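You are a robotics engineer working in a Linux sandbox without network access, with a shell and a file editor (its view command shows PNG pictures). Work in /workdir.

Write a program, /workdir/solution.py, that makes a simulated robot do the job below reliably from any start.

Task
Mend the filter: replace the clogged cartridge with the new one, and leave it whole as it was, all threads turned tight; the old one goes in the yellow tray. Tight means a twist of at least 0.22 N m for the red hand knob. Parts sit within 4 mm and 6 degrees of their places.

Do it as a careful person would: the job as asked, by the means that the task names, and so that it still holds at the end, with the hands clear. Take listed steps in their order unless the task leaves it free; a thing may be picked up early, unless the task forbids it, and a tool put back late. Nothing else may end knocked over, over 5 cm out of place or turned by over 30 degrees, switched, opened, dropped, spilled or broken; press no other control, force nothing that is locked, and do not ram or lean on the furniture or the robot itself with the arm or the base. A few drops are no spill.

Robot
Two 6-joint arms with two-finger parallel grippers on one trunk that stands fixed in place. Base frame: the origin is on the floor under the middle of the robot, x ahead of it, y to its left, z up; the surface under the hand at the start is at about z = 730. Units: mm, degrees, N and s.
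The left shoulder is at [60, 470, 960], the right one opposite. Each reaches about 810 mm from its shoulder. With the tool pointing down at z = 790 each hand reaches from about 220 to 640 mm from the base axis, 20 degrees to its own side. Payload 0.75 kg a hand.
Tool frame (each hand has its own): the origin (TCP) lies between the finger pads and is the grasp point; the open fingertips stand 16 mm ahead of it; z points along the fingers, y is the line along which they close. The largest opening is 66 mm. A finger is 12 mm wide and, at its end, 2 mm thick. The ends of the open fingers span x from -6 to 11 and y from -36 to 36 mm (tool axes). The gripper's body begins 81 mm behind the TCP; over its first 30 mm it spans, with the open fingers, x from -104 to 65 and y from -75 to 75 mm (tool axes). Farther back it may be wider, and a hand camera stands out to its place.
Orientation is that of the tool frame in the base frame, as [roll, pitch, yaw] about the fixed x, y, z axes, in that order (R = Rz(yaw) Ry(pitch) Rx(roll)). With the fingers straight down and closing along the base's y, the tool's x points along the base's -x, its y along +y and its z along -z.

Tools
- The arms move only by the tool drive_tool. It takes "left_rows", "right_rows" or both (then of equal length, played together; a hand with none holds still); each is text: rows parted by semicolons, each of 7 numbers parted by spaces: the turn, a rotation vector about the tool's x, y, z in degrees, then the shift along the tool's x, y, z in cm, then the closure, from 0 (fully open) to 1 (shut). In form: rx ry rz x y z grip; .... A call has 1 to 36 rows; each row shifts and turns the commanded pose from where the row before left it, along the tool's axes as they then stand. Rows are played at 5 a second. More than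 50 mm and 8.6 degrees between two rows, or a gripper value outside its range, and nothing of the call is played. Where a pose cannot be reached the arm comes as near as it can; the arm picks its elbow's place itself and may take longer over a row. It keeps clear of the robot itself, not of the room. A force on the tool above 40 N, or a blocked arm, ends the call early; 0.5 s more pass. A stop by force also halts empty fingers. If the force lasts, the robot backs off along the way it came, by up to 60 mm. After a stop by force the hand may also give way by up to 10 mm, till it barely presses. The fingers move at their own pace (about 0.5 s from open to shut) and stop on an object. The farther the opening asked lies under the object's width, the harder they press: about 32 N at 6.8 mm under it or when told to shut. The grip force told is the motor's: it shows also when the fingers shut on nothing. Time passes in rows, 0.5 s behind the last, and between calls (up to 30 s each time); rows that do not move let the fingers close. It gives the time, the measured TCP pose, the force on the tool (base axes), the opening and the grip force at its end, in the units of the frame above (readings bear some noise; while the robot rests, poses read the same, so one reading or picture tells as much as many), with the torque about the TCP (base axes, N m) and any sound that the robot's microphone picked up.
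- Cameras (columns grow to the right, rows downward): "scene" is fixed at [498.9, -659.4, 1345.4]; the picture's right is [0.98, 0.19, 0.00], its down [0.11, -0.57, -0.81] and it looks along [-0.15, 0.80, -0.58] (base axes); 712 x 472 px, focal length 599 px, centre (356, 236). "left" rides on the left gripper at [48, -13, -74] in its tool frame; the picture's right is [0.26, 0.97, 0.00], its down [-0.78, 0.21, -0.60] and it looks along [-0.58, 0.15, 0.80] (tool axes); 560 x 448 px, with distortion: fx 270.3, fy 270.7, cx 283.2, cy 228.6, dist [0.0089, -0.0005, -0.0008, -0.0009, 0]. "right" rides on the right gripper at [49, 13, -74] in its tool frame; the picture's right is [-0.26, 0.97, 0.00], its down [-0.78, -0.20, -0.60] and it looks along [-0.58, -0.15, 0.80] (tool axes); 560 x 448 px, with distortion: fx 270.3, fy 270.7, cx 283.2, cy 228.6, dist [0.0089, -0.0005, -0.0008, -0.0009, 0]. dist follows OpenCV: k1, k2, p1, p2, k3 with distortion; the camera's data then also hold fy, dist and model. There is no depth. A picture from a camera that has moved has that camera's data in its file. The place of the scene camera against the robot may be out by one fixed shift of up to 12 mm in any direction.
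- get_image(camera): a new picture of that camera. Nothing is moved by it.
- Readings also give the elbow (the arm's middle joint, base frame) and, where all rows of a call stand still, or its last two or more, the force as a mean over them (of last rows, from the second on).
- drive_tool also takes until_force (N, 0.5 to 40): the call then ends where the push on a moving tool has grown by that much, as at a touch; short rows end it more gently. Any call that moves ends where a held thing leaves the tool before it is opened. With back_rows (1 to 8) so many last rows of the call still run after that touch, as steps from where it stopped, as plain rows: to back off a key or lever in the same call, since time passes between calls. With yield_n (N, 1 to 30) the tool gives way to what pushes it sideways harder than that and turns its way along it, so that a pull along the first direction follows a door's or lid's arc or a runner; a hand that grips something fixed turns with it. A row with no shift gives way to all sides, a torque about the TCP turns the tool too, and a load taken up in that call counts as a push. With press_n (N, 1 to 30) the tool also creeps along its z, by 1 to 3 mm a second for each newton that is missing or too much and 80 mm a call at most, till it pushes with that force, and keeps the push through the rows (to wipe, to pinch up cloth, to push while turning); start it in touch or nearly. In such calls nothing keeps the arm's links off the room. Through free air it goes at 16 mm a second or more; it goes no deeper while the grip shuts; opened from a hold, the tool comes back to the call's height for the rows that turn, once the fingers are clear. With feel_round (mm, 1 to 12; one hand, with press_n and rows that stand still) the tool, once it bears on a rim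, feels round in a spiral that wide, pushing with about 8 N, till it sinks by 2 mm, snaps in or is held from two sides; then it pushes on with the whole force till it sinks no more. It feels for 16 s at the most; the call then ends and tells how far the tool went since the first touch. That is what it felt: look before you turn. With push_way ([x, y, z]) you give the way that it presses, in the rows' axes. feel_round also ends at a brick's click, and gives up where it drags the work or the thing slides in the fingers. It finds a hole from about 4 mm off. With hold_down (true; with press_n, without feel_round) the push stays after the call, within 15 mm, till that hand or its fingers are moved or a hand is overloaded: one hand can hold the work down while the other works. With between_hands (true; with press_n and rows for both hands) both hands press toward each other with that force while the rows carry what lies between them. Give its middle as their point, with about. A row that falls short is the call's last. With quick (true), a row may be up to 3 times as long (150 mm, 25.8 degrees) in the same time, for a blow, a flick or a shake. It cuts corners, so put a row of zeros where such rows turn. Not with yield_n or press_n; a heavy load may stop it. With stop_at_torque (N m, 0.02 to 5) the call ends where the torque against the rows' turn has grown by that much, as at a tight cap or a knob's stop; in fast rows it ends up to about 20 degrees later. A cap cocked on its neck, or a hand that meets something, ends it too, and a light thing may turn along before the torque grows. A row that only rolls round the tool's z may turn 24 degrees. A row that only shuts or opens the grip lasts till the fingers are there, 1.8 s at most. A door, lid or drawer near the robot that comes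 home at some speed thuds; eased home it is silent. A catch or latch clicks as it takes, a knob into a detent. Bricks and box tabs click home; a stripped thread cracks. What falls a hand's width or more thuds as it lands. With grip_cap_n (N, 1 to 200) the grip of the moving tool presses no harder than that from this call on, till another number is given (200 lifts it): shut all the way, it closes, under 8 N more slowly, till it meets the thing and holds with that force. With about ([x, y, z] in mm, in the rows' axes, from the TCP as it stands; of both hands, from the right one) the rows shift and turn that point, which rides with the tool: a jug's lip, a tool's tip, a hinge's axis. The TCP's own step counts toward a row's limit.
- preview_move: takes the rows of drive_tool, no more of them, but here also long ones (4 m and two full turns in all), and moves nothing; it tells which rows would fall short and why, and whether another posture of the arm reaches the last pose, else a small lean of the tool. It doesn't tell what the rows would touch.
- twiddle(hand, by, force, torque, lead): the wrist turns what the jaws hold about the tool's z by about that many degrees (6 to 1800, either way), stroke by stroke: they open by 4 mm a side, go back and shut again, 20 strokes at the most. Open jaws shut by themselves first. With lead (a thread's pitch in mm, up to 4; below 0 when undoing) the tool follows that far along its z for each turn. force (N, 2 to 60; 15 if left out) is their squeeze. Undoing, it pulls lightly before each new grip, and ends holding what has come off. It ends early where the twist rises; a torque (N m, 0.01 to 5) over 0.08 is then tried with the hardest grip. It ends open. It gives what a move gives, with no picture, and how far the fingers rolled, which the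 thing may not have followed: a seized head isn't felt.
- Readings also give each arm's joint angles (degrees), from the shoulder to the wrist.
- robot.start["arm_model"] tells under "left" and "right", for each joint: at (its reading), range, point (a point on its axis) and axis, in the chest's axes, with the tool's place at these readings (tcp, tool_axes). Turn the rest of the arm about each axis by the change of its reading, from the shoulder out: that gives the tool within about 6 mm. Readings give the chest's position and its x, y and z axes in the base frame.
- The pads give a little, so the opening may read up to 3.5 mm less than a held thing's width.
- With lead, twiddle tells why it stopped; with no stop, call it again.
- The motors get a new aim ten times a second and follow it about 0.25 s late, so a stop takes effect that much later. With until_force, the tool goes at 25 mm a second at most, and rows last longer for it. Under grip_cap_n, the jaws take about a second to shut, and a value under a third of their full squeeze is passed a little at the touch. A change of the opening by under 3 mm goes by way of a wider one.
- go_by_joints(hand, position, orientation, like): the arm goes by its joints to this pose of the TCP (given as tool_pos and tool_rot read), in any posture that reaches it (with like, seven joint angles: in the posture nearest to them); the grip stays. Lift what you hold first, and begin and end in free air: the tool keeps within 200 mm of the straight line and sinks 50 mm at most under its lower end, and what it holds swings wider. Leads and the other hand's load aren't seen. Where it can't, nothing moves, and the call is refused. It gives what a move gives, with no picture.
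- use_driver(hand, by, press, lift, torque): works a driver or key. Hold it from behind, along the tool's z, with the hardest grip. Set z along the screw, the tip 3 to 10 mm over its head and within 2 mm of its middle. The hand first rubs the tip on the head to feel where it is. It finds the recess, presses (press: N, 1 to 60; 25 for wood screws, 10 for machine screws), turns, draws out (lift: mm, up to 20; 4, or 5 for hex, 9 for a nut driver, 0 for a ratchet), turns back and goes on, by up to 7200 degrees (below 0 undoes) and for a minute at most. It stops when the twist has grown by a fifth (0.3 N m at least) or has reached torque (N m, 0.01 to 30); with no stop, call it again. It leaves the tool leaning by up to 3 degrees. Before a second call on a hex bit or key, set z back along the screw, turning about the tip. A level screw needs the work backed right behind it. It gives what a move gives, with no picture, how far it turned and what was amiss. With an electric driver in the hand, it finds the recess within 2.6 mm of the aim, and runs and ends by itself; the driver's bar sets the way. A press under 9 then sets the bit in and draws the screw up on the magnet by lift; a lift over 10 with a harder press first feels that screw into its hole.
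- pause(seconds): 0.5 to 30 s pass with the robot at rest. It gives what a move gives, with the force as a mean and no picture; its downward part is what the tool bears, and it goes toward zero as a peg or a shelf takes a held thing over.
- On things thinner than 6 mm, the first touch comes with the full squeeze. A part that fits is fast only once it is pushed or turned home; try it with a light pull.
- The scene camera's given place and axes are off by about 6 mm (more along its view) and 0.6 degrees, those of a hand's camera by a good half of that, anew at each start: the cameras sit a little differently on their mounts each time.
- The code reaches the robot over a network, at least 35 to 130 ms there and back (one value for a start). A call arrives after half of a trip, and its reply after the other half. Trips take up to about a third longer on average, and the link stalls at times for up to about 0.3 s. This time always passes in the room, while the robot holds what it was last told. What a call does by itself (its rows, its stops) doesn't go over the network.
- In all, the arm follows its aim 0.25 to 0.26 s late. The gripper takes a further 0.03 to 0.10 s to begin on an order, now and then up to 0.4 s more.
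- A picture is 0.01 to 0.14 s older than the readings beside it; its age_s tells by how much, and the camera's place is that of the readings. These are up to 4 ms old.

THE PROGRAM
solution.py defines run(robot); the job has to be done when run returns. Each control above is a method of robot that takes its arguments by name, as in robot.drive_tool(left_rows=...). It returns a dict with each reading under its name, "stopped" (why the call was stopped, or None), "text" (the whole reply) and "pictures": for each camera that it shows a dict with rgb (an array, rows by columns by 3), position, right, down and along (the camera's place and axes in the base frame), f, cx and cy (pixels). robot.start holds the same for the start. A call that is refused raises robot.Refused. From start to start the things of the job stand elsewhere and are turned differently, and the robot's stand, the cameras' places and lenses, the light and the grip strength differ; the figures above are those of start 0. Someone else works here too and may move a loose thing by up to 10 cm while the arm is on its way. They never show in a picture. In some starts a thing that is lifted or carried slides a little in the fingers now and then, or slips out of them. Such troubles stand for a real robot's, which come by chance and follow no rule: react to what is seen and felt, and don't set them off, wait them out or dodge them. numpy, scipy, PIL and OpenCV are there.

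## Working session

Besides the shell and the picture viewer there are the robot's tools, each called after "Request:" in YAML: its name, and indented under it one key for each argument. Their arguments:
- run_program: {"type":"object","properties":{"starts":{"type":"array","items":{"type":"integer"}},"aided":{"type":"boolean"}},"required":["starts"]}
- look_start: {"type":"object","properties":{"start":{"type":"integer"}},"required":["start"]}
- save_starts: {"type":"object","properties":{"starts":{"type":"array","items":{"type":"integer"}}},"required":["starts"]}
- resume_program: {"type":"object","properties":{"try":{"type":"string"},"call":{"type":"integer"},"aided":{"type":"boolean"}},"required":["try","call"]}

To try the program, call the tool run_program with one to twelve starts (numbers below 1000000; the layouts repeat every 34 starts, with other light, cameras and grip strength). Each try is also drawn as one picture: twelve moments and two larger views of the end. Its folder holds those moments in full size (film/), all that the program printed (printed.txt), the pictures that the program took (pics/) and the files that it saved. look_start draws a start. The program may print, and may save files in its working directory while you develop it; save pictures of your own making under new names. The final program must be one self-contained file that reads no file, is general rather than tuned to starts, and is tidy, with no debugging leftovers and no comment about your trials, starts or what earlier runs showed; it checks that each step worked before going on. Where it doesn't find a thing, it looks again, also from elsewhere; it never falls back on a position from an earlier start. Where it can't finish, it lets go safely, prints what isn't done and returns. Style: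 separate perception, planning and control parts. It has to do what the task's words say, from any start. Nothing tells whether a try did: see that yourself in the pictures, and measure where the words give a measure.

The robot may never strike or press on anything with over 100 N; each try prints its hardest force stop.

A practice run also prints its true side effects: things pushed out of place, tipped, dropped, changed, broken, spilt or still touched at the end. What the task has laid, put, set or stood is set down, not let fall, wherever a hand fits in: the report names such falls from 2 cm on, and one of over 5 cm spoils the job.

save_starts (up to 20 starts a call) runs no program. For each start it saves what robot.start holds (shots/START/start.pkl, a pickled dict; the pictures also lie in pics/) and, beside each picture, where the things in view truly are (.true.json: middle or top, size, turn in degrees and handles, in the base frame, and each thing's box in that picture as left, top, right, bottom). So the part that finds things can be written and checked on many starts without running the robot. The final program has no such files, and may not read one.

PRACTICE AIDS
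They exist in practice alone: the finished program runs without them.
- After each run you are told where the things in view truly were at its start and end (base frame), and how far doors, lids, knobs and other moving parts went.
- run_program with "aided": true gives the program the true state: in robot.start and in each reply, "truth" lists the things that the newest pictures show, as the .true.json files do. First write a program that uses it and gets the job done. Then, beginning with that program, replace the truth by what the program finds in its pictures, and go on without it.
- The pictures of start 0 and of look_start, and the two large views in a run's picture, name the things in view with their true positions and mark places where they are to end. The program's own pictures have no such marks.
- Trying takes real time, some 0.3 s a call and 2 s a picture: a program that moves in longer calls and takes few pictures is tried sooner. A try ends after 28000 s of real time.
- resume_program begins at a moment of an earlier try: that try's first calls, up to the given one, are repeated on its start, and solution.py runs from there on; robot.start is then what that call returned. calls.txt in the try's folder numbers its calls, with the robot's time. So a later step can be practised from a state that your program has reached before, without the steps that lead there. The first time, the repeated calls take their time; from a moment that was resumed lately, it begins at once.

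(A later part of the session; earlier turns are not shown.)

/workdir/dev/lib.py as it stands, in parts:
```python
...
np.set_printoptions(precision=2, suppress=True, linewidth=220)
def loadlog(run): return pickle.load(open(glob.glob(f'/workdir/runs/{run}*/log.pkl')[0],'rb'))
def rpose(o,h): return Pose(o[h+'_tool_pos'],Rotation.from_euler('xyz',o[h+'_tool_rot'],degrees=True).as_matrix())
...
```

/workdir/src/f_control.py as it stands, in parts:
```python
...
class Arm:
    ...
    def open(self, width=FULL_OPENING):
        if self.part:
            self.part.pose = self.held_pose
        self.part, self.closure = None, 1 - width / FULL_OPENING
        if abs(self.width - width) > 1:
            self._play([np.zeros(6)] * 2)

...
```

```bash
cd /workdir && awk '$1>=164 && $1<=196' runs/014_start21/trace.txt | cut -c1-225 | grep -v "== park"; echo; awk '$1>=14 && $1<=30' runs/014_start7/trace.txt | cut -c1-215 | grep -v "== park"
```

```text
164   look l 1 b56/111 pl17/33 dq[-0.6 -0.6  0.8  2.1 -0.  -2.3] err[ 0.2 -0.  -0.1  4.4  1.6 -1.8] pot[ 0.1 -1. ] y0.1 T(0 0 813 y-90 t0) 
164   find hood True [-81.  107.1 786. ] tilt0 y-0 T(-79 104 786 y-70 t7)
165 l t304.2 r3 p[-79.4 107.6 823.8] q[ 33.6  25.2 103.2  13.9  51.1  85.4] F[ 2.6 -0.1  5.1] Tz-0.05 w39.1 tilt[ -5.6 -10.8]  
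165 == lift_off left
166 l t306.4 r8 p[-80.1 106.4 851.6] q[ 33.7  22.3 101.7  13.2  55.6  86.7] F[ 3.4 -2.2 -1.5] Tz-0.01 w39.1 held[-80.5 104.8 775.2][-0.2  0.4]  
166 == bring_over_stud left
167 l t310.7 r18 p[ -0.5   1.5 972.9] q[ 40.8  33.5  58.1   3.9  77.7 152. ] F[ 1.1 -0.9 -1. ] Tz0.05 w39.1 held[ -0.2   0.8 896.5][ 0.1 -0.4]  
168   look l 1 b157/171 pl1/18 dq[-0.6 -0.6  0.7  2.1  0.  -2.3] err[ 0.1  0.  -0.1  3.3  2.4 -1.7] pot[ 0.1 -1. ] y0.1 T(0 0 813 y-90 t0) hold[2.4 0.1 0.4] lean10.0,1.4 mid[  0.4  -0.9 935.2] T(3 -1 935 y-20 t6)
168 == thread_on left  1.2
169 l t313.7 r11 p[ -1.1   1.2 904.3] q[ 40.8  37.5  64.2   4.2  69.9 151.1] F[-3.7  2.5 -3.4] Tz-0.00 w39.1 held[ -0.1  -0.9 827.9][-0.2 -0.1]  
170   look l 1 b139/149 pl8/12 dq[-0.6 -0.5  0.7  2.1 -0.  -2.3] err[ 0.2  0.1 -0.1  3.4  2.2 -1.8] pot[ 0.1 -1. ] y0.1 T(0 0 813 y-90 t0) hold[2.1 0.6 0.4] lean9.4,3.1 mid[  0.5  -1.  866.1] T(2 -1 866 y-20 t4)
171 l t315.3 r4 p[  0.6   1.  911.8] q[ 40.2  38.1  61.7   5.6  72.7 150.5] F[-1.6  1.5 -0.9] Tz0.04 w39.1 held[  1.6  -1.7 835.2][-0.6  0.4]  
172 l t316.7 r4 p[  0.7   0.7 907.6] q[ 40.2  38.5  61.6   5.7  72.5 150.5] F[-2.9  2.8 -2.3] Tz-0.01 w39.1 held[  1.4  -1.8 831. ][-0.3  0.3]  
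173 l t318.4 r5 p[ -0.    1.6 895.2] q[ 40.2  39.8  61.7   5.7  72.4 150.5] F[-4.   2.4 -0.4] Tz-0.01 w38.8 held[ -0.6   0.2 818.6][ 0.5 -0.6]  
174 l t320.4 r7 p[  0.4   1.  871.7] q[ 40.1  40.7  64.7   6.   67.9 149.5] F[-0.2 -0.7 12.3] Tz-0.03 w38.8 held[  0.5  -1.1 795.1][ 0.1 -0. ]  
175 l t322.4 r2 p[  0.7   0.7 871.7] q[ 40.2  40.7  64.7   6.   67.7 149.5] F[ 4.2 -3.7  0.3] Tz0.03 w65.6 tilt[ 0.3 -9.9]  
176 l t324.5 r7 p[  3.1  -0.5 904.6] q[ 40.1  39.6  60.3   5.8  73.2 150.3] F[ 4.6 -5.   0.8] Tz-0.02 w65.6 tilt[ 0.3 -9.9]  
177   look l 1 b134/158 pl13/17 dq[-0.6 -0.5  0.7  2.1  0.  -2.3] err[ 0.1  0.  -0.1  3.3  2.  -2.1] pot[-0.4 -0.4] y0.1 T(0 0 813 y-90 t0) 
177   find hood True [  0.3  -0.8 834.4] tilt0 y37 T(1 -1 834 y-22 t0)
177   stud [ -0.5  -0.4 742. ] play [-0.9  0.4  0. ]
177 == screw_on_knob
177 == fetch knob left
177 == pick left knob 
178 l t328.3 r15 p[ 29.7 119.3 797.4] q[ 30.4  41.9  77.3  -1.7  60.4 149.4] F[-2.3  0.9 -0.7] Tz0.02 w65.6 tilt[-0.  -0.3]  
179   look l 1 b45/88 pl16/30 dq[-0.6 -0.5  0.7  2.2  0.  -2.4] err[-0.   0.1  0.3  3.9  3.2 -1.5] pot[-0.5 -1.4] y-0.3 T(0 0 813 y-90 t0) 
179   find knob True [ 32.5 117.  754. ] tilt0 y81 T(33 116 754 y-10 t0)
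180 l t331.1 r9 p[ 34.  115.6 762. ] q[ 30.8  46.8  75.5  -1.9  57.5 149.6] F[ 1.1  0.  -0.1] Tz-0.02 w65.6 tilt[-0.3 -0.1]  
181   look l 1 b26/69 pl11/26 dq[-0.6 -0.5  0.7  2.1  0.  -2.4] err[-0.1  0.1  0.2  4.1  3.2 -1.8] pot[-0.5 -1.4] y-0.3 T(0 0 813 y-90 t0) 
181   find knob True [ 32.4 116.9 754. ] tilt0 y81 T(33 116 754 y-10 t0)
182 l t332.7 r4 p[ 31.9 116.8 761.8] q[ 30.8  46.7  75.6  -2.   58.1 149.6] F[-1.8  0.4 -0.6] Tz0.02 w65.6 tilt[-0.8  0.2]  
183 l t334.3 r3 p[ 32.  116.6 761.9] q[ 30.8  46.7  75.7  -1.9  58.  149.7] F[ 1.5 -1.4 -0.8] Tz-0.00 w37.1 tilt[-0.7  0.1]  
183 == lift_off left
184 l t336.6 r8 p[ 32.1 116.9 790.5] q[ 30.8  43.6  75.4  -2.1  61.3 149.7] F[ 3.  -2.  -1.1] Tz0.00 w37.1 held[ 31.9 116.9 770.6][0.4 0.1]  
184 == start_thread left
184 == bring_over_stud left
185 l t340.2 r15 p[ -1.3  -0.7 919.2] q[ 43.4  45.   47.   -2.6  88.  165.1] F[-3.8  2.4 -2.4] Tz0.05 w36.7 held[ -1.2  -0.7 899.3][-0.3 -0.1]  
186   look l 1 b130/131 pl10/12 dq[-0.6 -0.5  0.7  2.2  0.  -2.4] err[ 0.1 -0.  -0.   3.2  2.8 -1.8] pot[-0.5 -1.4] y-0.3 T(0 0 813 y-90 t0) hold[ 0.7  0.1 -0. ] lean-1.1,0.0 mid[ -1.9  -1.9 910.8] T(-1 -2 911 y-13 t1)
186 == thread_on left  0.7
187 l t342.0 r4 p[ -0.4  -2.2 912.7] q[ 43.3  45.9  46.7  -2.5  87.6 165.1] F[-6.4  5.7 -2.4] Tz0.02 w36.7 held[  0.   -3.  892.3][-0.6  0.3]  
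188   look l 1 b130/130 pl12/15 dq[-0.6 -0.5  0.7  2.2  0.  -2.4] err[ 0.1 -0.   0.   3.1  2.8 -1.7] pot[-0.3 -0.3] y0.1 T(0 0 813 y-90 t0) hold[ 0.7  0.1 -0. ] lean-1.2,0.1 mid[ -0.2  -2.9 904.4] T(1 -3 904 y-13 t0)
188   stud [ -0.8   0.1 742. ] play [-0.9  0.4  0. ]
189 l t343.6 r4 p[ -0.6   0.9 907.3] q[ 43.1  45.9  47.7  -2.5  87.  164.9] F[-3.8  3.7 -2.3] Tz0.01 w36.7 held[ -0.3   0.2 886.9][-0.2  0.1]  
190 l t345.3 r5 p[ -1.1   0.5 900.8] q[ 43.2  46.5  47.7  -2.5  86.9 164.9] F[-3.3  3.1  8.5] Tz-0.03 w36.7 held[ -0.9  -0.1 880.5][ 0.1 -0.3]  
191 l t349.1 r16 p[ -0.6   0.1 898.6] q[  43.2   46.9   47.6   -2.6   86.7 -164.2] F[-5.9  4.4  1.3] Tz-0.08 w35.7 held[  0.1  -0.1 878.3][-0.3 -0.8]  
191 == comes_free left
192 l t350.5 r4 p[ -0.7   0.1 898.7] q[  43.2   46.8   47.6   -2.7   86.8 -164.5] F[ 6.8 -7.  -8.5] Tz-0.04 w35.7 held[ -0.   -0.1 878.3][-0.4 -0.9]  
193 l t351.3 r1 p[ -0.6   0.1 898.6] q[  43.2   46.9   47.6   -2.7   86.8 -164.4] F[ 1.7 -1.6 -0.7] Tz-0.06 w35.7 held[  0.1  -0.1 878.2][-0.4 -0.9]  
193 == run_down left
193 == regrip left 150.0
194 l t352.6 r2 p[  0.7   0.3 899.8] q[  43.2   46.8   47.4   -3.    86.7 -164.5] F[-5.4  4.1 -1.8] Tz0.01 w51.7 tilt[-0.3  1.5]  
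195 l t356.3 r15 p[  0.3  -0.1 897.8] q[ 43.2  46.8  47.8  -2.9  86.3 152.8] F[ 6.3 -5.7  1.4] Tz0.01 w51.7 tilt[-0.4  1.4]  
196   look l 1 b113/138 pl16/20 dq[-0.6 -0.5  0.7  2.1  0.  -2.3] err[ 0.1 -0.1 -0.   3.2  3.1 -1.6] pot[-0.3 -0.1] y0.1 T(0 0 813 y-90 t0) 
196   find knob True [ -1.    0.1 891.3] tilt0 y103 T(0 0 891 y13 t0)

14 r t32.3 r10 p[ -43.8 -157.4  767.7] q[ 64.4  43.9  89.3 -46.2  56.8  56.8] F[-2.9 -6.2  4.9] Tz-0.04 w52.1 held[ -56.4 -149.7  766. ][ 49.7 -28.4]  
15 r t33.4 r2 p[ -43.8 -156.1  765.3] q[ 64.5  44.4  89.  -46.3  56.6  56.6] F[-2.4 -4.9  1.5] Tz-0.01 w66.0 tilt[ 30.  -16.5]  
16 r t35.6 r8 p[ -42.6 -156.1  817.4] q[ 64.5  37.7  89.8 -44.6  60.4  60.5] F[ 0.6  2.3 -1.1] Tz0.01 w66.0 tilt[ 30.5 -16.1]  
17   look r 1 b60/61 pl21/22 dq[-0.4  0.3 -0.1  1.4  1.2  1.4] err[-0.1 -0.1 -0.5  5.2 -0.5  0.4] pot[ 0.3 -0. ] y-0.0 T(0 0 813 y-90 t0) 
17   find new cartridge True [ -21.  -174.5  768.3] tilt89 y63 T(-21 -174 769 y-120 t90)
17 == pass_on new cartridge left
17 == pick right new cartridge 
19 r t44.9 r39 p[   2.8 -189.5  822.1] q[ 30.3  50.6  64.6  32.2  87.1 -52.8] F[ 0.3 -1.2  0.1] Tz-0.02 w66.0 tilt[-31.9  18.2]  
20   look r 1 b67/67 pl23/23 dq[-0.4  0.3 -0.1  1.4  1.2  1.5] err[0.3 0.1 0.  3.8 1.8 1.3] pot[0.3 0.3] y0.1 T(0 0 813 y-90 t0) 
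20   find new cartridge True [ -22.  -173.7  769.5] tilt86 y84 T(-21 -174 769 y-120 t90)
21 r t47.7 r10 p[   1.1 -186.9  770.3] q[ 31.5  53.9  67.3  29.7  78.3 -51.1] F[ 0.7  0.2 -0.4] Tz-0.01 w66.0 tilt[-29.   16.8]  
22   look r 0 b12/12 pl0/0 dq[-0.4  0.3 -0.1  1.4  1.2  1.5] err[0.3 0.1 0.  3.8 1.8 1.3] pot[0.3 0.3] y0.1 T(0 0 813 y-90 t0) 
22   find new cartridge True [  46.8 -215.3  769.6] tilt89 y147 T(-21 -174 769 y-120 t90)
22 !!! stand up the new cartridge: the fingers did not get round the new cartridge
22 == recover
22 == come_clear
23 r t48.6 r1 p[   0.2 -185.9  770.5] q[ 31.6  53.9  67.3  29.7  78.3 -51.1] F[ 1.6  0.  -1.7] Tz0.02 w66.0 tilt[-29.1  16.7]  
24 r t50.5 r7 p[   0.4 -186.1  810.7] q[ 31.6  49.3  67.7  29.4  81.7 -53.4] F[ 6.6  2.8 -0.4] Tz-0.01 w66.0 tilt[-28.9  16.8]  
25   look r 1 b58/58 pl13/13 dq[-0.4  0.3 -0.1  1.4  1.3  1.5] err[ 0.4  0.1 -0.1  4.1  1.5  1. ] pot[0.3 0.3] y0.0 T(0 0 813 y-90 t0) 
25   find_pot False [  0.3   0.3 742. ] y0.0 T(0 0 813 y-90 t0)
25   find new cartridge True [  47.6 -214.1  769.2] tilt90 y-27 T(-21 -174 769 y-120 t90)
25 == stand_up_new
25 == pass_on new cartridge left
25 == pick right new cartridge 
26 r t53.5 r8 p[  70.7 -226.5  824.1] q[ 28.6  49.7  59.1  15.7  81.5 -56. ] F[-0.2  0.4 -1.1] Tz-0.04 w66.0 tilt[-17.4  10. ]  
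27   look r 1 b66/66 pl0/0 dq[-0.5  0.3 -0.2  1.4  1.3  1.5] err[ 0.3  0.2 -0.1  3.4  1.7  1.4] pot[0.3 0.3] y0.0 T(0 0 813 y-90 t0) 
27   find new cartridge True [ -22.3 -173.   769.4] tilt88 y-30 T(-21 -174 769 y-120 t90)
27 == pass_on new cartridge left
27 == pick right new cartridge 
28 r t56.3 r8 p[   2.7 -189.4  827.1] q[ 30.6  48.9  66.2  30.9  85.3 -53.5] F[ 2.2  0.2 -1.2] Tz0.03 w66.0 tilt[-30.6  17.9]  
29   look r 1 b69/69 pl23/23 dq[-0.5  0.3 -0.3  1.4  1.4  1.5] err[0.3 0.2 0.  3.4 1.9 1.2] pot[0.3 0.4] y0.1 T(0 0 813 y-90 t0) 
29   find new cartridge True [ -22.  -173.8  768.1] tilt90 y149 T(-21 -174 769 y-120 t90)
30 r t58.9 r10 p[   2.9 -187.6  769.5] q[ 30.2  56.5  64.2  32.7  82.2 -49.8] F[-4.9 -2.   0.4] Tz0.03 w66.0 tilt[-32.1  18.7]  
```

```bash
cd /workdir && awk '/== fit new/{f=1} /== fit hood/{exit} f' runs/014_start2/trace.txt | cut -c1-200 | grep -v "== park" | head -60; echo ...;  awk '/== start_thread/{f=1} /== run_down/{exit} f' runs/014_start2/trace.txt | cut -c1-215 | grep -v "== park" | head -50
```

```text
166 == fit new cartridge
166 == fetch new cartridge left
166 == pass_on new cartridge left
166 == pick right new cartridge 
167 l t288.3 r12 p[-124.8  369.5 1031.6] q[ 10.6 -21.  116.3   2.8  86.3 148.5] F[ 0.5  0.1 -0.2] Tz0.03 w65.5 tilt[ 0.4 -0.2]  
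168 r t291.9 r15 p[  60.1 -293.   853.3] q[ 25.5  40.6  69.2   6.   83.6 -14.7] F[-3.8 -2.1 -0.6] Tz-0.02 w66.0 tilt[-12.1  -2.3]  
169   look r 1 b36/55 pl0/0 dq[ 1.  -0.4  0.6 -2.6 -1.5 -0.3] err[ 0.   0.4 -0.   0.4  3.8  1.5] pot[-0.1 -0.5] y-0.1 T(1 -1 813 y-90 t0) 
169   find new cartridge True [  60.4 -295.   786. ] tilt0 y-0 T(61 -295 784 y-144 t0)
170 r t294.5 r9 p[  59.3 -294.2  812.9] q[ 25.6  43.4  72.6   5.9  76.9 -14.8] F[-2.3 -0.8  0.1] Tz-0.01 w66.0 tilt[-12.1  -2.2]  
171   look r 1 b31/52 pl0/0 dq[ 1.  -0.3  0.5 -2.6 -1.5 -0.3] err[-0.   0.4 -0.   0.1  3.8  1. ] pot[-0.1 -0.5] y-0.1 T(1 -1 813 y-90 t0) 
171   find new cartridge True [  60.2 -294.8  786.2] tilt0 y0 T(61 -295 784 y-144 t0)
172 r t296.0 r3 p[  59.4 -293.7  812.2] q[ 25.6  43.4  72.6   5.8  76.9 -14.9] F[3.4 0.5 1. ] Tz-0.00 w52.4 tilt[-11.9  -2.4]  
172 == lift_off right
173 r t298.1 r8 p[  57.5 -295.2  832. ] q[ 25.5  41.9  71.5   5.8  80.5 -14.9] F[ 7.6  3.7 -0.7] Tz-0.01 w52.4 held[  56.8 -295.7  763.6][1.  0.5]  
174 r t299.6 r4 p[  59.1 -295.1  846.6] q[ 25.5  40.6  70.7   5.7  82.  -15. ] F[-2.1 -0.7 -2.8] Tz-0.01 w52.4 held[  59.1 -295.5  778.2][0.5 0.5]  
174 == stand_aside right 
174 == hover right [-90. -50. 742.]
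175 r t306.8 r30 p[-88.  -50.4 860.3] q[ 62.9  39.8  69.6 -10.7  66.2 111.6] F[ 1.3  2.8 -0.2] Tz-0.05 w52.4 held[-87.5 -50.1 791.8][-0.9 -0.3]  
176   look r 1 b12/28 pl37/40 dq[ 1.3 -0.3  0.4 -2.7 -1.5 -0.6] err[ 1.5  0.2 -0.4  0.2  2.  -1.3] pot[ 0.4 -0.5] y-0.6 T(1 -1 813 y-90 t0) hold[-1.1  0.3 -0.2] lean12.8,-0.9 mid[-89.8 -50.6 832. ] T(
176 == set_down right [-90. -50. 742.]
177 r t309.5 r10 p[-88.2 -49.7 809. ] q[ 62.9  44.7  70.4 -11.2  61.5 110.2] F[-2.6 -6.1  4.3] Tz-0.06 w52.4 held[-89.2 -49.8 740.5][-0.1 -0.2]  
178 r t310.7 r2 p[-88.4 -50.2 805.6] q[ 62.9  45.1  70.3 -11.3  61.5 110.3] F[-1.3 -3.8  1.8] Tz-0.02 w66.0 tilt[12.7  0.7]  
179 r t312.9 r8 p[-88.6 -51.2 850. ] q[ 62.9  41.4  68.2 -10.8  67.5 111.7] F[ 1.2  0.8 -2. ] Tz-0.00 w66.0 tilt[12.8  0.3]  
180   look r 1 b27/76 pl37/40 dq[ 1.2 -0.2  0.2 -2.7 -1.4 -0.6] err[ 1.2  0.  -0.4 -0.4  2.  -1.3] pot[ 0.9 -0.4] y0.1 T(1 -1 813 y-90 t0) 
180   find new cartridge True [-88.8 -49.  782.4] tilt0 y173 T(-87 -49 784 y25 t0)
180 == pick left new cartridge 
181 r t317.4 r19 p[-124.4 -471.6 1035.6] q[ 10.3 -22.4 116.8   2.5  85.7 112.9] F[ 1.1 -0.5  1. ] Tz0.00 w66.0 tilt[1.3 1.4]  
183 l t329.1 r52 p[-89.7 -51.8 855.6] q[ 63.3  44.9  60.6 -10.9  76.  -89.6] F[-2.6  5.6  0.2] Tz-0.02 w65.5 tilt[12.   4.7]  
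184   look l 1 b80/109 pl37/39 dq[ 1.1 -0.4  0.5 -2.5 -2.2  0. ] err[-0.2  0.2  0.1 -3.2  1.9 -3.8] pot[ 0.7 -0.5] y-0.3 T(1 -1 813 y-90 t0) 
184   find new cartridge True [-88.3 -48.4 782.7] tilt0 y173 T(-87 -49 784 y25 t0)
185 l t331.6 r9 p[-89.5 -45.1 802.1] q[ 62.8  48.7  63.6 -11.   70.7 -88.7] F[-2.6  3.4 -0.6] Tz0.01 w65.5 tilt[10.8  5.6]  
186   look l 1 b51/84 pl34/34 dq[ 1.1 -0.4  0.5 -2.5 -2.2  0. ] err[-0.2  0.2  0.  -2.6  1.8 -3.8] pot[ 0.4 -0.5] y-0.0 T(1 -1 813 y-90 t0) 
186   find new cartridge True [-88.2 -48.4 783.1] tilt0 y173 T(-87 -49 784 y25 t0)
187 l t333.1 r4 p[-88.8 -46.2 803.1] q[ 62.8  48.7  63.5 -11.   70.7 -88.8] F[-0.1  0.7 -1.2] Tz-0.04 w65.5 tilt[10.8  5.5]  
188 l t334.5 r4 p[-88.5 -47.6 808.3] q[ 62.8  48.1  63.5 -11.   70.7 -88.6] F[-0.9  2.6 -1.5] Tz-0.01 w65.5 tilt[11.1  4.9]  
189 l t335.9 r4 p[-88.2 -50.  811.1] q[ 62.9  48.1  62.8 -10.7  71.  -88.8] F[ 3.1 -4.4  0.4] Tz-0.02 w65.5 tilt[11.   4.6]  
190 l t337.2 r3 p[-87.8 -49.8 811.4] q[ 62.9  48.1  62.9 -11.   71.  -88.8] F[ 1.9 -2.2  0.7] Tz0.01 w52.6 tilt[11.3  4.7]  
190 == lift_off left
191 l t339.5 r8 p[-87.5 -47.3 838.5] q[ 62.8  46.   61.5 -10.7  75.  -89.7] F[-2.3  4.5 -1.4] Tz-0.01 w52.6 held[-87.5 -46.5 767.6][ 0.2 -0.6]  
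191 == bring_over_stud left
192 l t344.1 r19 p[ -1.8  -2.7 968.7] q[  49.8   34.2   57.5   -2.    78.5 -159.1] F[ 1.7 -2.9 -0.7] Tz0.01 w52.6 held[ -1.5  -3.4 897.9][-0.2  0.5]  
193   look l 1 b120/123 pl25/27 dq[ 1.  -0.4  0.4 -2.6 -2.2 -0. ] err[-0.1  0.4 -0.  -3.3  2.7 -2.8] pot[ 0.3 -0.3] y-0.3 T(1 -1 813 y-90 t0) hold[-1.1  0.4 -0.4] lean20.5,-2.9 mid[ -7.4  -0.9 939.3] 
193 == thread_on left  1.2
194 l t346.2 r7 p[  2.    0.8 962.4] q[  51.5   29.4   68.6   -9.2   66.  -154.7] F[ 0.5 -0.5 -2.2] Tz-0.00 w52.6 held[  1.    0.8 888.7][-0.2  0.2]  
195   look l 1 b165/178 pl16/18 dq[ 1.  -0.3  0.4 -2.6 -2.1 -0. ] err[-0.1  0.4 -0.  -2.8  2.4 -2.9] pot[ 0.2 -0.3] y-0.3 T(1 -1 813 y-90 t0) hold[-0.9  0.2 -0.3] lean19.3,-1.3 mid[  2.5   1.  931.2] 
196 l t347.7 r4 p[  0.1   0.2 963.3] q[  51.1   29.4   68.1   -7.1   66.9 -155.7] F[-2.8  2.8 -4.2] Tz0.02 w52.6 held[ -0.4   0.2 889.8][-0.3  0.2]  
197 l t349.1 r4 p[  0.3  -0.1 963.8] q[  51.1   29.4   68.    -7.1   66.8 -155.7] F[-2.   3.8 -2.7] Tz0.03 w52.6 held[ -0.1  -0.1 890.3][-0.4  0.2]  
198 l t350.9 r6 p[  1.1  -1.4 954.5] q[  51.1   30.5   67.9   -7.1   66.5 -155.7] F[-5.9  5.6  0.7] Tz0.02 w52.6 held[  0.1  -0.9 881.1][ 0.1 -0.2]  
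198 == draw_off left
199 l t352.5 r5 p[  1.4  -0.6 960.9] q[  51.    29.9   67.8   -7.3   66.8 -155.7] F[ 0.3 -1.4 -1.3] Tz0.04 w52.6 held[  1.   -0.4 887.5][-0.4  0. ]  
199 == thread_on left  1.2
200   look l 1 b160/170 pl18/20 dq[ 1.  -0.3  0.4 -2.5 -2.2 -0. ] err[-0.2  0.4  0.  -2.6  2.3 -2.9] pot[ 0.2 -0.2] y-0.5 T(1 -1 813 y-90 t0) hold[-1.1  0.4 -0.4] lean21.1,-2.0 mid[ -0.4  -0.3 929.2] 
201 l t354.0 r4 p[  1.5  -0.4 965.5] q[  51.5   28.4   69.8   -8.8   64.5 -154.6] F[-3.2  4.1 -3. ] Tz0.02 w52.6 held[  0.9  -0.8 891.3][-0.5  0.5]  
202 l t355.9 r6 p[  1.6  -1.3 955.3] q[  51.5   29.4   70.    -8.7   64.1 -154.6] F[-2.9  2.1  3.8] Tz-0.05 w52.6 held[  0.3  -1.  881.2][ 0.1 -0. ]  
202 == draw_off left
203 l t357.5 r5 p[  1.5  -1.  962.9] q[  51.5   28.7   69.8   -8.7   64.5 -154.6] F[-1.4  1.2 -1.9] Tz0.00 w52.6 held[  0.7  -1.3 888.7][-0.3  0.4]  
203 == thread_on left  1.2
204   look l 1 b165/178 pl16/17 dq[ 1.  -0.3  0.4 -2.5 -2.1 -0. ] err[-0.1  0.3  0.1 -2.5  2.3 -3. ] pot[ 0.1 -0.3] y-0.4 T(1 -1 813 y-90 t0) hold[-0.7  0.2 -0.2] lean18.2,-0.5 mid[  2.8  -1.  932.3] 
205 l t359.0 r4 p[  3.4  -2.5 965.2] q[  50.4   30.3   66.    -5.2   68.1 -156.9] F[-2.2  1.8 -1.9] Tz-0.01 w52.6 held[  3.2  -3.2 892.2][-0.4  0.8]  
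206 l t360.4 r4 p[  4.7   0.5 960.6] q[  50.2   30.3   67.    -5.5   67.4 -157. ] F[ 4.1 -4.1 -0.3] Tz-0.01 w52.6 held[  4.6   0.2 887.6][-0.5  0.4]  
...
260 == start_thread left
260 == bring_over_stud left
262 l t450.9 r46 p[ -1.8   0.2 918. ] q[ 48.1  46.3  44.8   2.3  91.3 164.7] F[ 3.5 -4.  -0.2] Tz-0.02 w36.8 held[ -1.6  -0.2 896.7][ 0.1 -0.1]  
263   hold not seen
263   look l 1 b137/140 pl23/30 dq[ 0.9 -0.3  0.3 -2.4 -2.  -0.1] err[-0.  -0.2 -0.  -4.8  2.3 -2.3] pot[ 0.1 -0.4] y-0.2 T(1 -1 813 y-90 t0) hold[ 0.5 -0.   0. ] lean0.0,0.0 mid[ -2.9   0.7 908.7] T(0 -2 909 y-4 t1
263 == thread_on left  0.7
264 l t452.7 r4 p[ -0.4  -0.5 908.7] q[ 48.   46.5  46.2   2.4  88.9 164.5] F[ 5.2 -5.3  1.1] Tz0.01 w36.8 held[ -0.1  -1.1 887.4][-0.4  0.2]  
265   hold not seen
265   look l 1 b136/139 pl23/32 dq[ 0.9 -0.3  0.3 -2.4 -2.  -0.1] err[-0.1 -0.2  0.  -4.7  2.5 -2.3] pot[ 0.1 -0.3] y-0.2 T(1 -1 813 y-90 t0) hold[ 0.5 -0.   0. ] lean0.0,0.0 mid[ -0.1  -0.8 899.3] T(3 -3 899 y-5 t1
265   stud [ -0.7  -0.3 742. ] play [-0.3  0.6  0. ]
266 l t454.6 r5 p[ -0.4  -0.  904.8] q[ 47.9  46.9  46.3   2.6  88.8 164.4] F[-4.7  4.9  3.5] Tz-0.01 w36.8 held[ -0.2  -0.5 883.5][-0.   0.1]  
266 == draw_off left
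267 l t456.2 r5 p[ -0.2   0.4 907.3] q[ 47.9  46.2  47.1   2.5  88.2 164.3] F[ 7.5 -8.9  1.1] Tz0.00 w36.8 held[  0.2  -0.2 886. ][-0.4  0.4]  
268 l t457.2 r2 p[ -0.2   0.4 907.2] q[ 47.9  46.2  47.1   2.5  88.2 164.3] F[ 3.  -2.6 -0.7] Tz0.00 w36.8 held[  0.2  -0.2 885.9][-0.4  0.4]  
268 == thread_on left  0.7
269 l t458.6 r4 p[ -0.6   0.7 909.2] q[ 47.9  46.1  46.9   2.6  88.6 164.7] F[ 6.4 -6.9  0.6] Tz0.03 w36.8 held[ -0.3   0.1 887.9][-0.3  0.4]  
270   look l 1 b136/138 pl24/31 dq[ 0.9 -0.3  0.2 -2.4 -2.  -0.1] err[-0.1 -0.2  0.  -4.6  2.4 -2.3] pot[ 0.3 -0.2] y-0.4 T(1 -1 813 y-90 t0) hold[2.2 0.  0. ] lean0.2,-0.0 mid[  0.4  -1.5 900.5] T(3 -3 900 y-4 t2)
270   stud [ -0.6  -0.1 742. ] play [-0.3  0.6  0. ]
271 l t460.1 r4 p[ -0.7   1.3 910.8] q[ 47.9  46.1  46.7   2.4  89.  164.8] F[-5.8  6.4 -3.4] Tz-0.00 w36.8 held[  0.3  -0.7 890. ][-0.2  0.1]  
272 l t461.9 r6 p[ -0.9   0.4 904. ] q[ 47.9  46.8  46.5   2.5  88.8 164.8] F[0.4 0.5 6.5] Tz-0.01 w36.8 held[  0.   -1.5 883.2][ 0.1 -0.2]  
272 == draw_off left
273 l t463.5 r5 p[ -0.2   0.  908. ] q[ 47.9  46.2  47.    2.4  88.3 164.8] F[ 7.2 -7.8  1.1] Tz-0.01 w36.8 held[  0.9  -2.  887.2][-0.4  0.3]  
274 l t464.5 r2 p[ -0.3   0.  907.9] q[ 47.9  46.1  47.1   2.4  88.2 164.7] F[ 7.1 -7.4  0.1] Tz0.03 w36.8 held[  0.8  -2.  887.1][-0.4  0.3]  
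274 == thread_on left  0.7
275   look l 1 b136/138 pl25/32 dq[ 0.9 -0.3  0.2 -2.4 -2.  -0.1] err[-0.1 -0.2  0.1 -4.6  2.5 -2.3] pot[ 0.2 -0.3] y-0.3 T(1 -1 813 y-90 t0) hold[ 2.2  0.  -0. ] lean-0.1,-0.1 mid[  0.7  -1.9 899.1] T(3 -3 899 y-4 
275   stud [ -0.7  -0.2 742. ] play [-0.3  0.6  0. ]
276 l t466.0 r4 p[  1.3   1.2 908.4] q[ 47.9  46.3  46.7   1.9  88.5 164.7] F[-0.3  0.9 -0.5] Tz0.00 w36.8 held[  2.5  -0.8 887.7][-0.9  0.1]  
277 l t467.4 r4 p[ -0.2   0.8 908.8] q[ 48.   46.1  46.9   2.2  88.5 164.8] F[-2.   1.8 -1.4] Tz-0.02 w36.8 held[  1.   -1.3 888.1][-0.6  0.3]  
278 l t468.8 r4 p[  0.    0.6 909. ] q[ 48.   46.1  46.9   2.2  88.5 164.7] F[ 1.6 -1.8 -0.6] Tz0.00 w36.8 held[  1.2  -1.5 888.3][-0.6  0.3]  
279 l t470.2 r4 p[  0.8   0.8 909.5] q[ 48.   46.2  46.7   2.   88.6 164.7] F[ 1.9 -2.7 -0.7] Tz0.00 w36.8 held[  2.1  -1.3 888.8][-0.8  0.3]  
280 l t471.6 r4 p[  0.2   1.5 909.6] q[ 47.9  46.1  46.8   2.   88.7 164.7] F[ 1.1 -1.1  0.3] Tz-0.02 w36.8 held[  1.3  -0.5 888.9][-0.7  0.1]  
281 l t473.3 r6 p[  0.8   1.2 905.1] q[ 48.   46.8  46.3   1.9  88.9 164.8] F[-8.8  8.8  3.8] Tz-0.00 w36.8 held[  1.9  -0.7 884.3][-0.5 -0.2]  
281 == draw_off left
282 l t474.9 r5 p[  1.4   0.4 908.2] q[ 48.   46.5  46.3   1.9  88.7 164.8] F[ 5.8 -7.4  0.8] Tz-0.02 w36.8 held[  2.7  -1.7 887.5][-0.9  0.1]  
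283 l t475.9 r2 p[  1.4   0.4 908.1] q[ 48.   46.5  46.3   1.9  88.7 164.8] F[ 5.6 -6.   0.4] Tz0.01 w36.8 held[  2.7  -1.7 887.4][-0.9  0.1]  
283 == thread_on left  0.7
284   look l 1 b133/136 pl27/34 dq[ 0.9 -0.3  0.3 -2.4 -2.  -0.1] err[-0.1 -0.2  0.  -4.5  2.5 -2.2] pot[ 0.3 -0.2] y-0.4 T(1 -1 813 y-90 t0) hold[ 2.2  0.  -0. ] lean-0.1,-0.1 mid[  2.6  -1.6 899.6] T(5 -2 899 y-4 
284   stud [ -0.7  -0.4 742. ] play [-0.3  0.6  0. ]
285 l t477.5 r4 p[ -2.1   3.  910.2] q[ 47.9  45.2  48.3   2.3  88.  164.7] F[-1.9  2.3 -2.5] Tz0.03 w36.8 held[ -1.    0.9 889.5][-0.5  0.3]  
286 l t479.2 r6 p[ -2.1   2.3 901.9] q[ 48.   46.3  47.9   2.3  88.1 164.8] F[-3.6  3.9  1.6] Tz0.01 w36.6 held[ -1.2   0.4 881.2][ 0.  -0.2]  
287 l t483.0 r16 p[ -3.2   1.2 900.8] q[  48.1   46.5   47.8    2.4   88.1 -164.9] F[-2.4  1.1  4.6] Tz-0.07 w36.4 held[ -1.4  -0.  880.1][ 0.1 -0.1]  
287 == comes_free left
288 l t484.4 r4 p[ -3.5   1.3 900.8] q[  48.1   46.4   47.9    2.4   88.1 -164.9] F[  3.4  -4.6 -11.7] Tz0.00 w36.4 held[ -1.7   0.1 880.1][ 0.1 -0.1]  
289 l t485.2 r1 p[ -3.4   1.3 900.7] q[  48.1   46.1   48.5    2.3   87.5 -164.9] F[ 1.5 -1.  -0.1] Tz0.03 w36.4 held[ -1.5   0.  880. ][-0.1  0. ]  
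```

```bash
cd /workdir && cat dev/vl.py; python3 dev/vl.py 014_start2 2 1 255 263 270 284; awk '$1>=250 && $1<=262' runs/014_start2/trace.txt | cut -c1-250; grep -E "^(193|195|200|204|2[0-2][0-9]) +look" runs/014_start2/trace.txt | sed 's/.*hold/hold/' | head -12
```

```text
"""view logged looks with the model drawn in: vl.py run cols scale n1 n2 ..."""
exec(open('/workdir/dev/lib.py').read())
def P_(d): return d and Pose(d['p'],d['R'])
def looks(run): return {l['n']:l for l in loadlog(run)[1] if l['n'] or l['side']=='left'}
def pic_of(l,hold=True):
    cam=HandCamera(P_(l['mount'])); cam.gain=l['gain']; cam.finger_count=999
    p=cam.prepare(l['data'],l['width']); p.camera=P_(l['tool'])@cam.mount; sc=Scene(); sc.pot=P_(l['pot'])
    for part in sc.parts: part.pose=P_(l['parts'][part.name])
    held=next((q for q in sc.parts if q.name==l['part']),None)
    if held: held.pose=P_(l['tool'])@P_(l['hold'])
    return p,sc,cam,held
def overlay(l,S=1,plain=False,box=None):
    p,sc,cam,held=pic_of(l); eye=p.camera.p
    e=board_edges(eye)+pot_edges(sc.pot.inverse()(eye)).placed(sc.pot); vis=lambda pts: p.project(pts[p.camera.inverse()(pts)[:,2]>10])
    parts=[q.edges(q.pose.inverse()(eye)).placed(q.pose).points for q in sc.parts if q.pose is not None]
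    return draw(p,[] if plain else [vis(e.points),vis(np.vstack(parts))],S=S,text=f"{l['n']} {l['side']} {l['part']}",box=box)
if __name__=='__main__':
    L=looks(sys.argv[1]); show([overlay(L[abs(int(n))],float(sys.argv[3]),n.startswith('-')) for n in sys.argv[4:]],int(sys.argv[2]))
250 l t423.4 r6 p[ -2.    1.5 897.8] q[  49.4   35.8   68.6   -2.    65.6 -157.9] F[-3.5  4.1 -0.9] Tz0.04 w38.9 held[ -0.4   0.7 819.8][ 0.4 -0.5]  
251 l t425.6 r7 p[ -1.3   0.1 874.1] q[  49.5   37.2   71.    -2.4   61.3 -157.4] F[-2.7  1.4  6.1] Tz-0.01 w38.9 held[  0.9  -1.2 796.2][-0.1 -0.2]  
252 l t426.8 r2 p[ -1.4   0.  871.9] q[  49.5   37.3   71.3   -2.4   60.8 -157.3] F[ 1.1 -1.3  2.4] Tz-0.04 w65.8 tilt[11.1 -7.3]  
253 l t428.7 r7 p[ -1.5   0.9 905.4] q[  49.5   35.1   68.5   -2.3   65.8 -157.9] F[-1.8  1.8 -1.4] Tz-0.01 w65.8 tilt[11.1 -7.2]  
254   look l 1 b122/122 pl15/15 dq[ 0.9 -0.3  0.3 -2.5 -2.  -0.2] err[-0.2  0.1  0.1 -3.9  1.8 -2.3] pot[ 0.3 -0.8] y-0.1 T(1 -1 813 y-90 t0) 
254   find hood True [  0.6  -1.5 834.4] tilt0 y-4 T(2 -2 834 y-82 t0)
254   stud [  0.4  -0.8 742. ] play [-0.3  0.6  0. ]
254 == screw_on_knob
254 == fetch knob left
254 == pick left knob 
254 == park right
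255 l t433.9 r22 p[ 33.4 129.1 798.5] q[  35.1   39.6   81.4    2.3   60.6 -106.2] F[-2.   2.6 -1. ] Tz0.00 w65.8 tilt[ 0.3 -0.4]  
256   look l 1 b89/116 pl33/33 dq[ 1.  -0.3  0.4 -2.4 -2.  -0.1] err[-0.3 -0.1  0.1 -3.4  1.7 -1.6] pot[ 0.2 -1.1] y-0.1 T(1 -1 813 y-90 t0) 
256   find knob True [ 29.8 127.4 753.3] tilt0 y-178 T(31 128 754 y92 t0)
257 l t436.5 r9 p[ 29.7 126.6 763.4] q[  35.6   43.6   81.7    2.2   57.1 -105.7] F[-2.2  1.4 -0.5] Tz0.04 w65.8 tilt[-0.1  0. ]  
258   look l 1 b80/94 pl31/31 dq[ 0.9 -0.3  0.3 -2.4 -2.  -0.2] err[-0.4 -0.1  0.1 -3.6  1.4 -2.2] pot[-0.5 -0.7] y0.0 T(1 -1 813 y-90 t0) 
258   find knob False [ 29.8 127.4 753.3] tilt0 y-178 T(31 128 754 y92 t0)
259 l t438.3 r3 p[ 31.2 124.8 762.7] q[  35.7   43.6   81.6    2.2   56.6 -105.7] F[-1.4  0.9  0. ] Tz0.03 w36.9 tilt[ 0.3 -0.4]  
259 == lift_off left
260 l t440.5 r8 p[ 33.2 122.8 790.9] q[  35.7   40.9   80.6    2.4   60.1 -105.8] F[ 3.2 -3.1 -1.4] Tz0.01 w36.9 held[ 33.7 122.8 769.6][-0.4  0.7]  
260 == start_thread left
260 == bring_over_stud left
262 l t450.9 r46 p[ -1.8   0.2 918. ] q[ 48.1  46.3  44.8   2.3  91.3 164.7] F[ 3.5 -4.  -0.2] Tz-0.02 w36.8 held[ -1.6  -0.2 896.7][ 0.1 -0.1]  
hold[-1.1  0.4 -0.4] lean20.5,-2.9 mid[ -7.4  -0.9 939.3] T(0 -3 942 y-28 t1)
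hold[-0.9  0.2 -0.3] lean19.3,-1.3 mid[  2.5   1.  931.2] T(8 -2 935 y-28 t9)
hold[-1.1  0.4 -0.4] lean21.1,-2.0 mid[ -0.4  -0.3 929.2] T(6 -3 934 y-28 t8)
hold[-0.7  0.2 -0.2] lean18.2,-0.5 mid[  2.8  -1.  932.3] T(7 -3 936 y-28 t10)
hold[-1.1  0.4 -0.4] lean20.8,-2.3 mid[ -3.8   1.5 930.6] T(3 -1 935 y-27 t7)
hold[-0.8  0.3 -0.3] lean19.3,-1.7 mid[  0.4  -3.3 933.8] T(5 -5 938 y-27 t9)
hold[-1.   0.4 -0.4] lean20.9,-2.1 mid[  1.3   0.5 934.6] T(7 -2 939 y-27 t8)
hold[-1.8  0.2 -0.7] lean21.3,-2.1 mid[  0.7   4.2 930.4] T(6 2 935 y-24 t8)Traceback (most recent call last):
  File "/workdir/dev/vl.py", line 18, in <module>
    L=looks(sys.argv[1]); show([overlay(L[abs(int(n))],float(sys.argv[3]),n.startswith('-')) for n in sys.argv[4:]],int(sys.argv[2]))
                                        ~^^^^^^^^^^^^^
KeyError: 255
```

View /tmp/m.png

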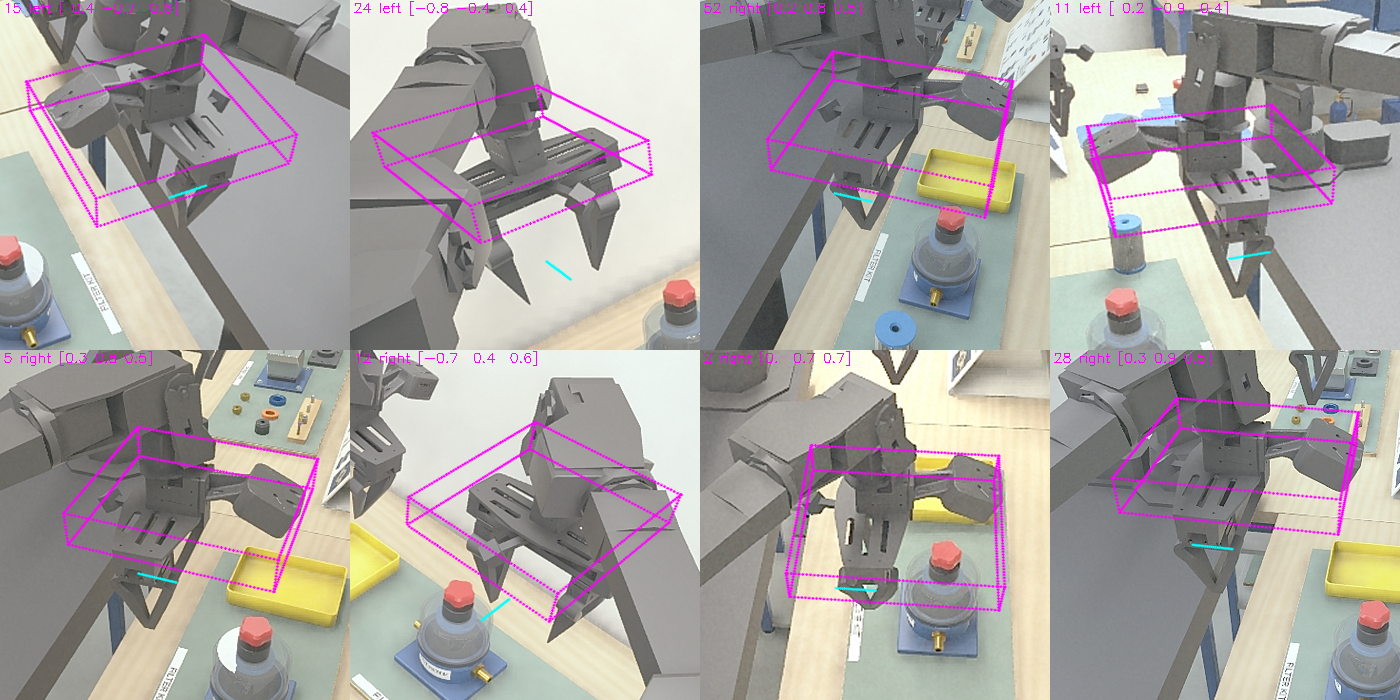

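```bash
cd /workdir && python3 dev/vl.py 014_start2 3 0.9 258 263 284 193 195 200
```

```text
Traceback (most recent call last):
  File "/workdir/dev/vl.py", line 18, in <module>
    L=looks(sys.argv[1]); show([overlay(L[abs(int(n))],float(sys.argv[3]),n.startswith('-')) for n in sys.argv[4:]],int(sys.argv[2]))
                                        ~^^^^^^^^^^^^^
KeyError: 258
```

View /tmp/m.png

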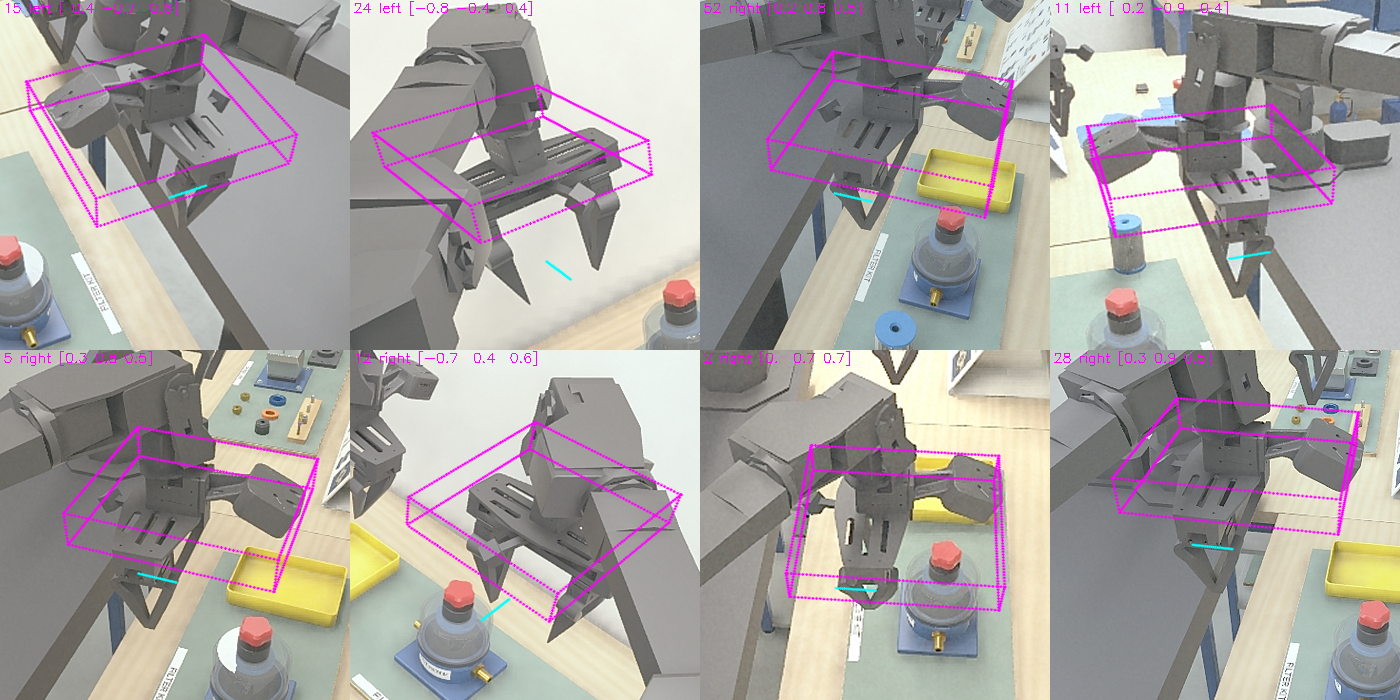

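```bash
cd /workdir && ls -la runs/ | grep 014; python3 - <<'EOF'
exec(open('dev/lib.py').read())
print(glob.glob('/workdir/runs/014_start2*/log.pkl'))
EOF
sed -i "s#glob.glob(f'/workdir/runs/{run}\*/log.pkl')\[0\]#sorted(glob.glob(f'/workdir/runs/{run}*/log.pkl'),key=len)[0]#" dev/lib.py; grep loadlog dev/lib.py; rm /tmp/m.png;  python3 dev/vl.py 014_start2 3 0.9 258 263 284 193 195 200
```

```text
drwxr-xr-x  4 agent agent 4096 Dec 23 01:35 014_start0
drwxr-xr-x  4 agent agent 4096 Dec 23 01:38 014_start2
drwxr-xr-x  4 agent agent 4096 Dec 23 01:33 014_start21
drwxr-xr-x  4 agent agent 4096 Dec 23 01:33 014_start27
drwxr-xr-x  4 agent agent 4096 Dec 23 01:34 014_start4
drwxr-xr-x  4 agent agent 4096 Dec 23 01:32 014_start7
drwxr-xr-x  4 agent agent 4096 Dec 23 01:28 014_start8
drwxr-xr-x  4 agent agent 4096 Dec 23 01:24 014_start9
['/workdir/runs/014_start21/log.pkl', '/workdir/runs/014_start2/log.pkl', '/workdir/runs/014_start27/log.pkl']
def loadlog(run): return pickle.load(open(sorted(glob.glob(f'/workdir/runs/{run}*/log.pkl'),key=len)[0],'rb'))
```

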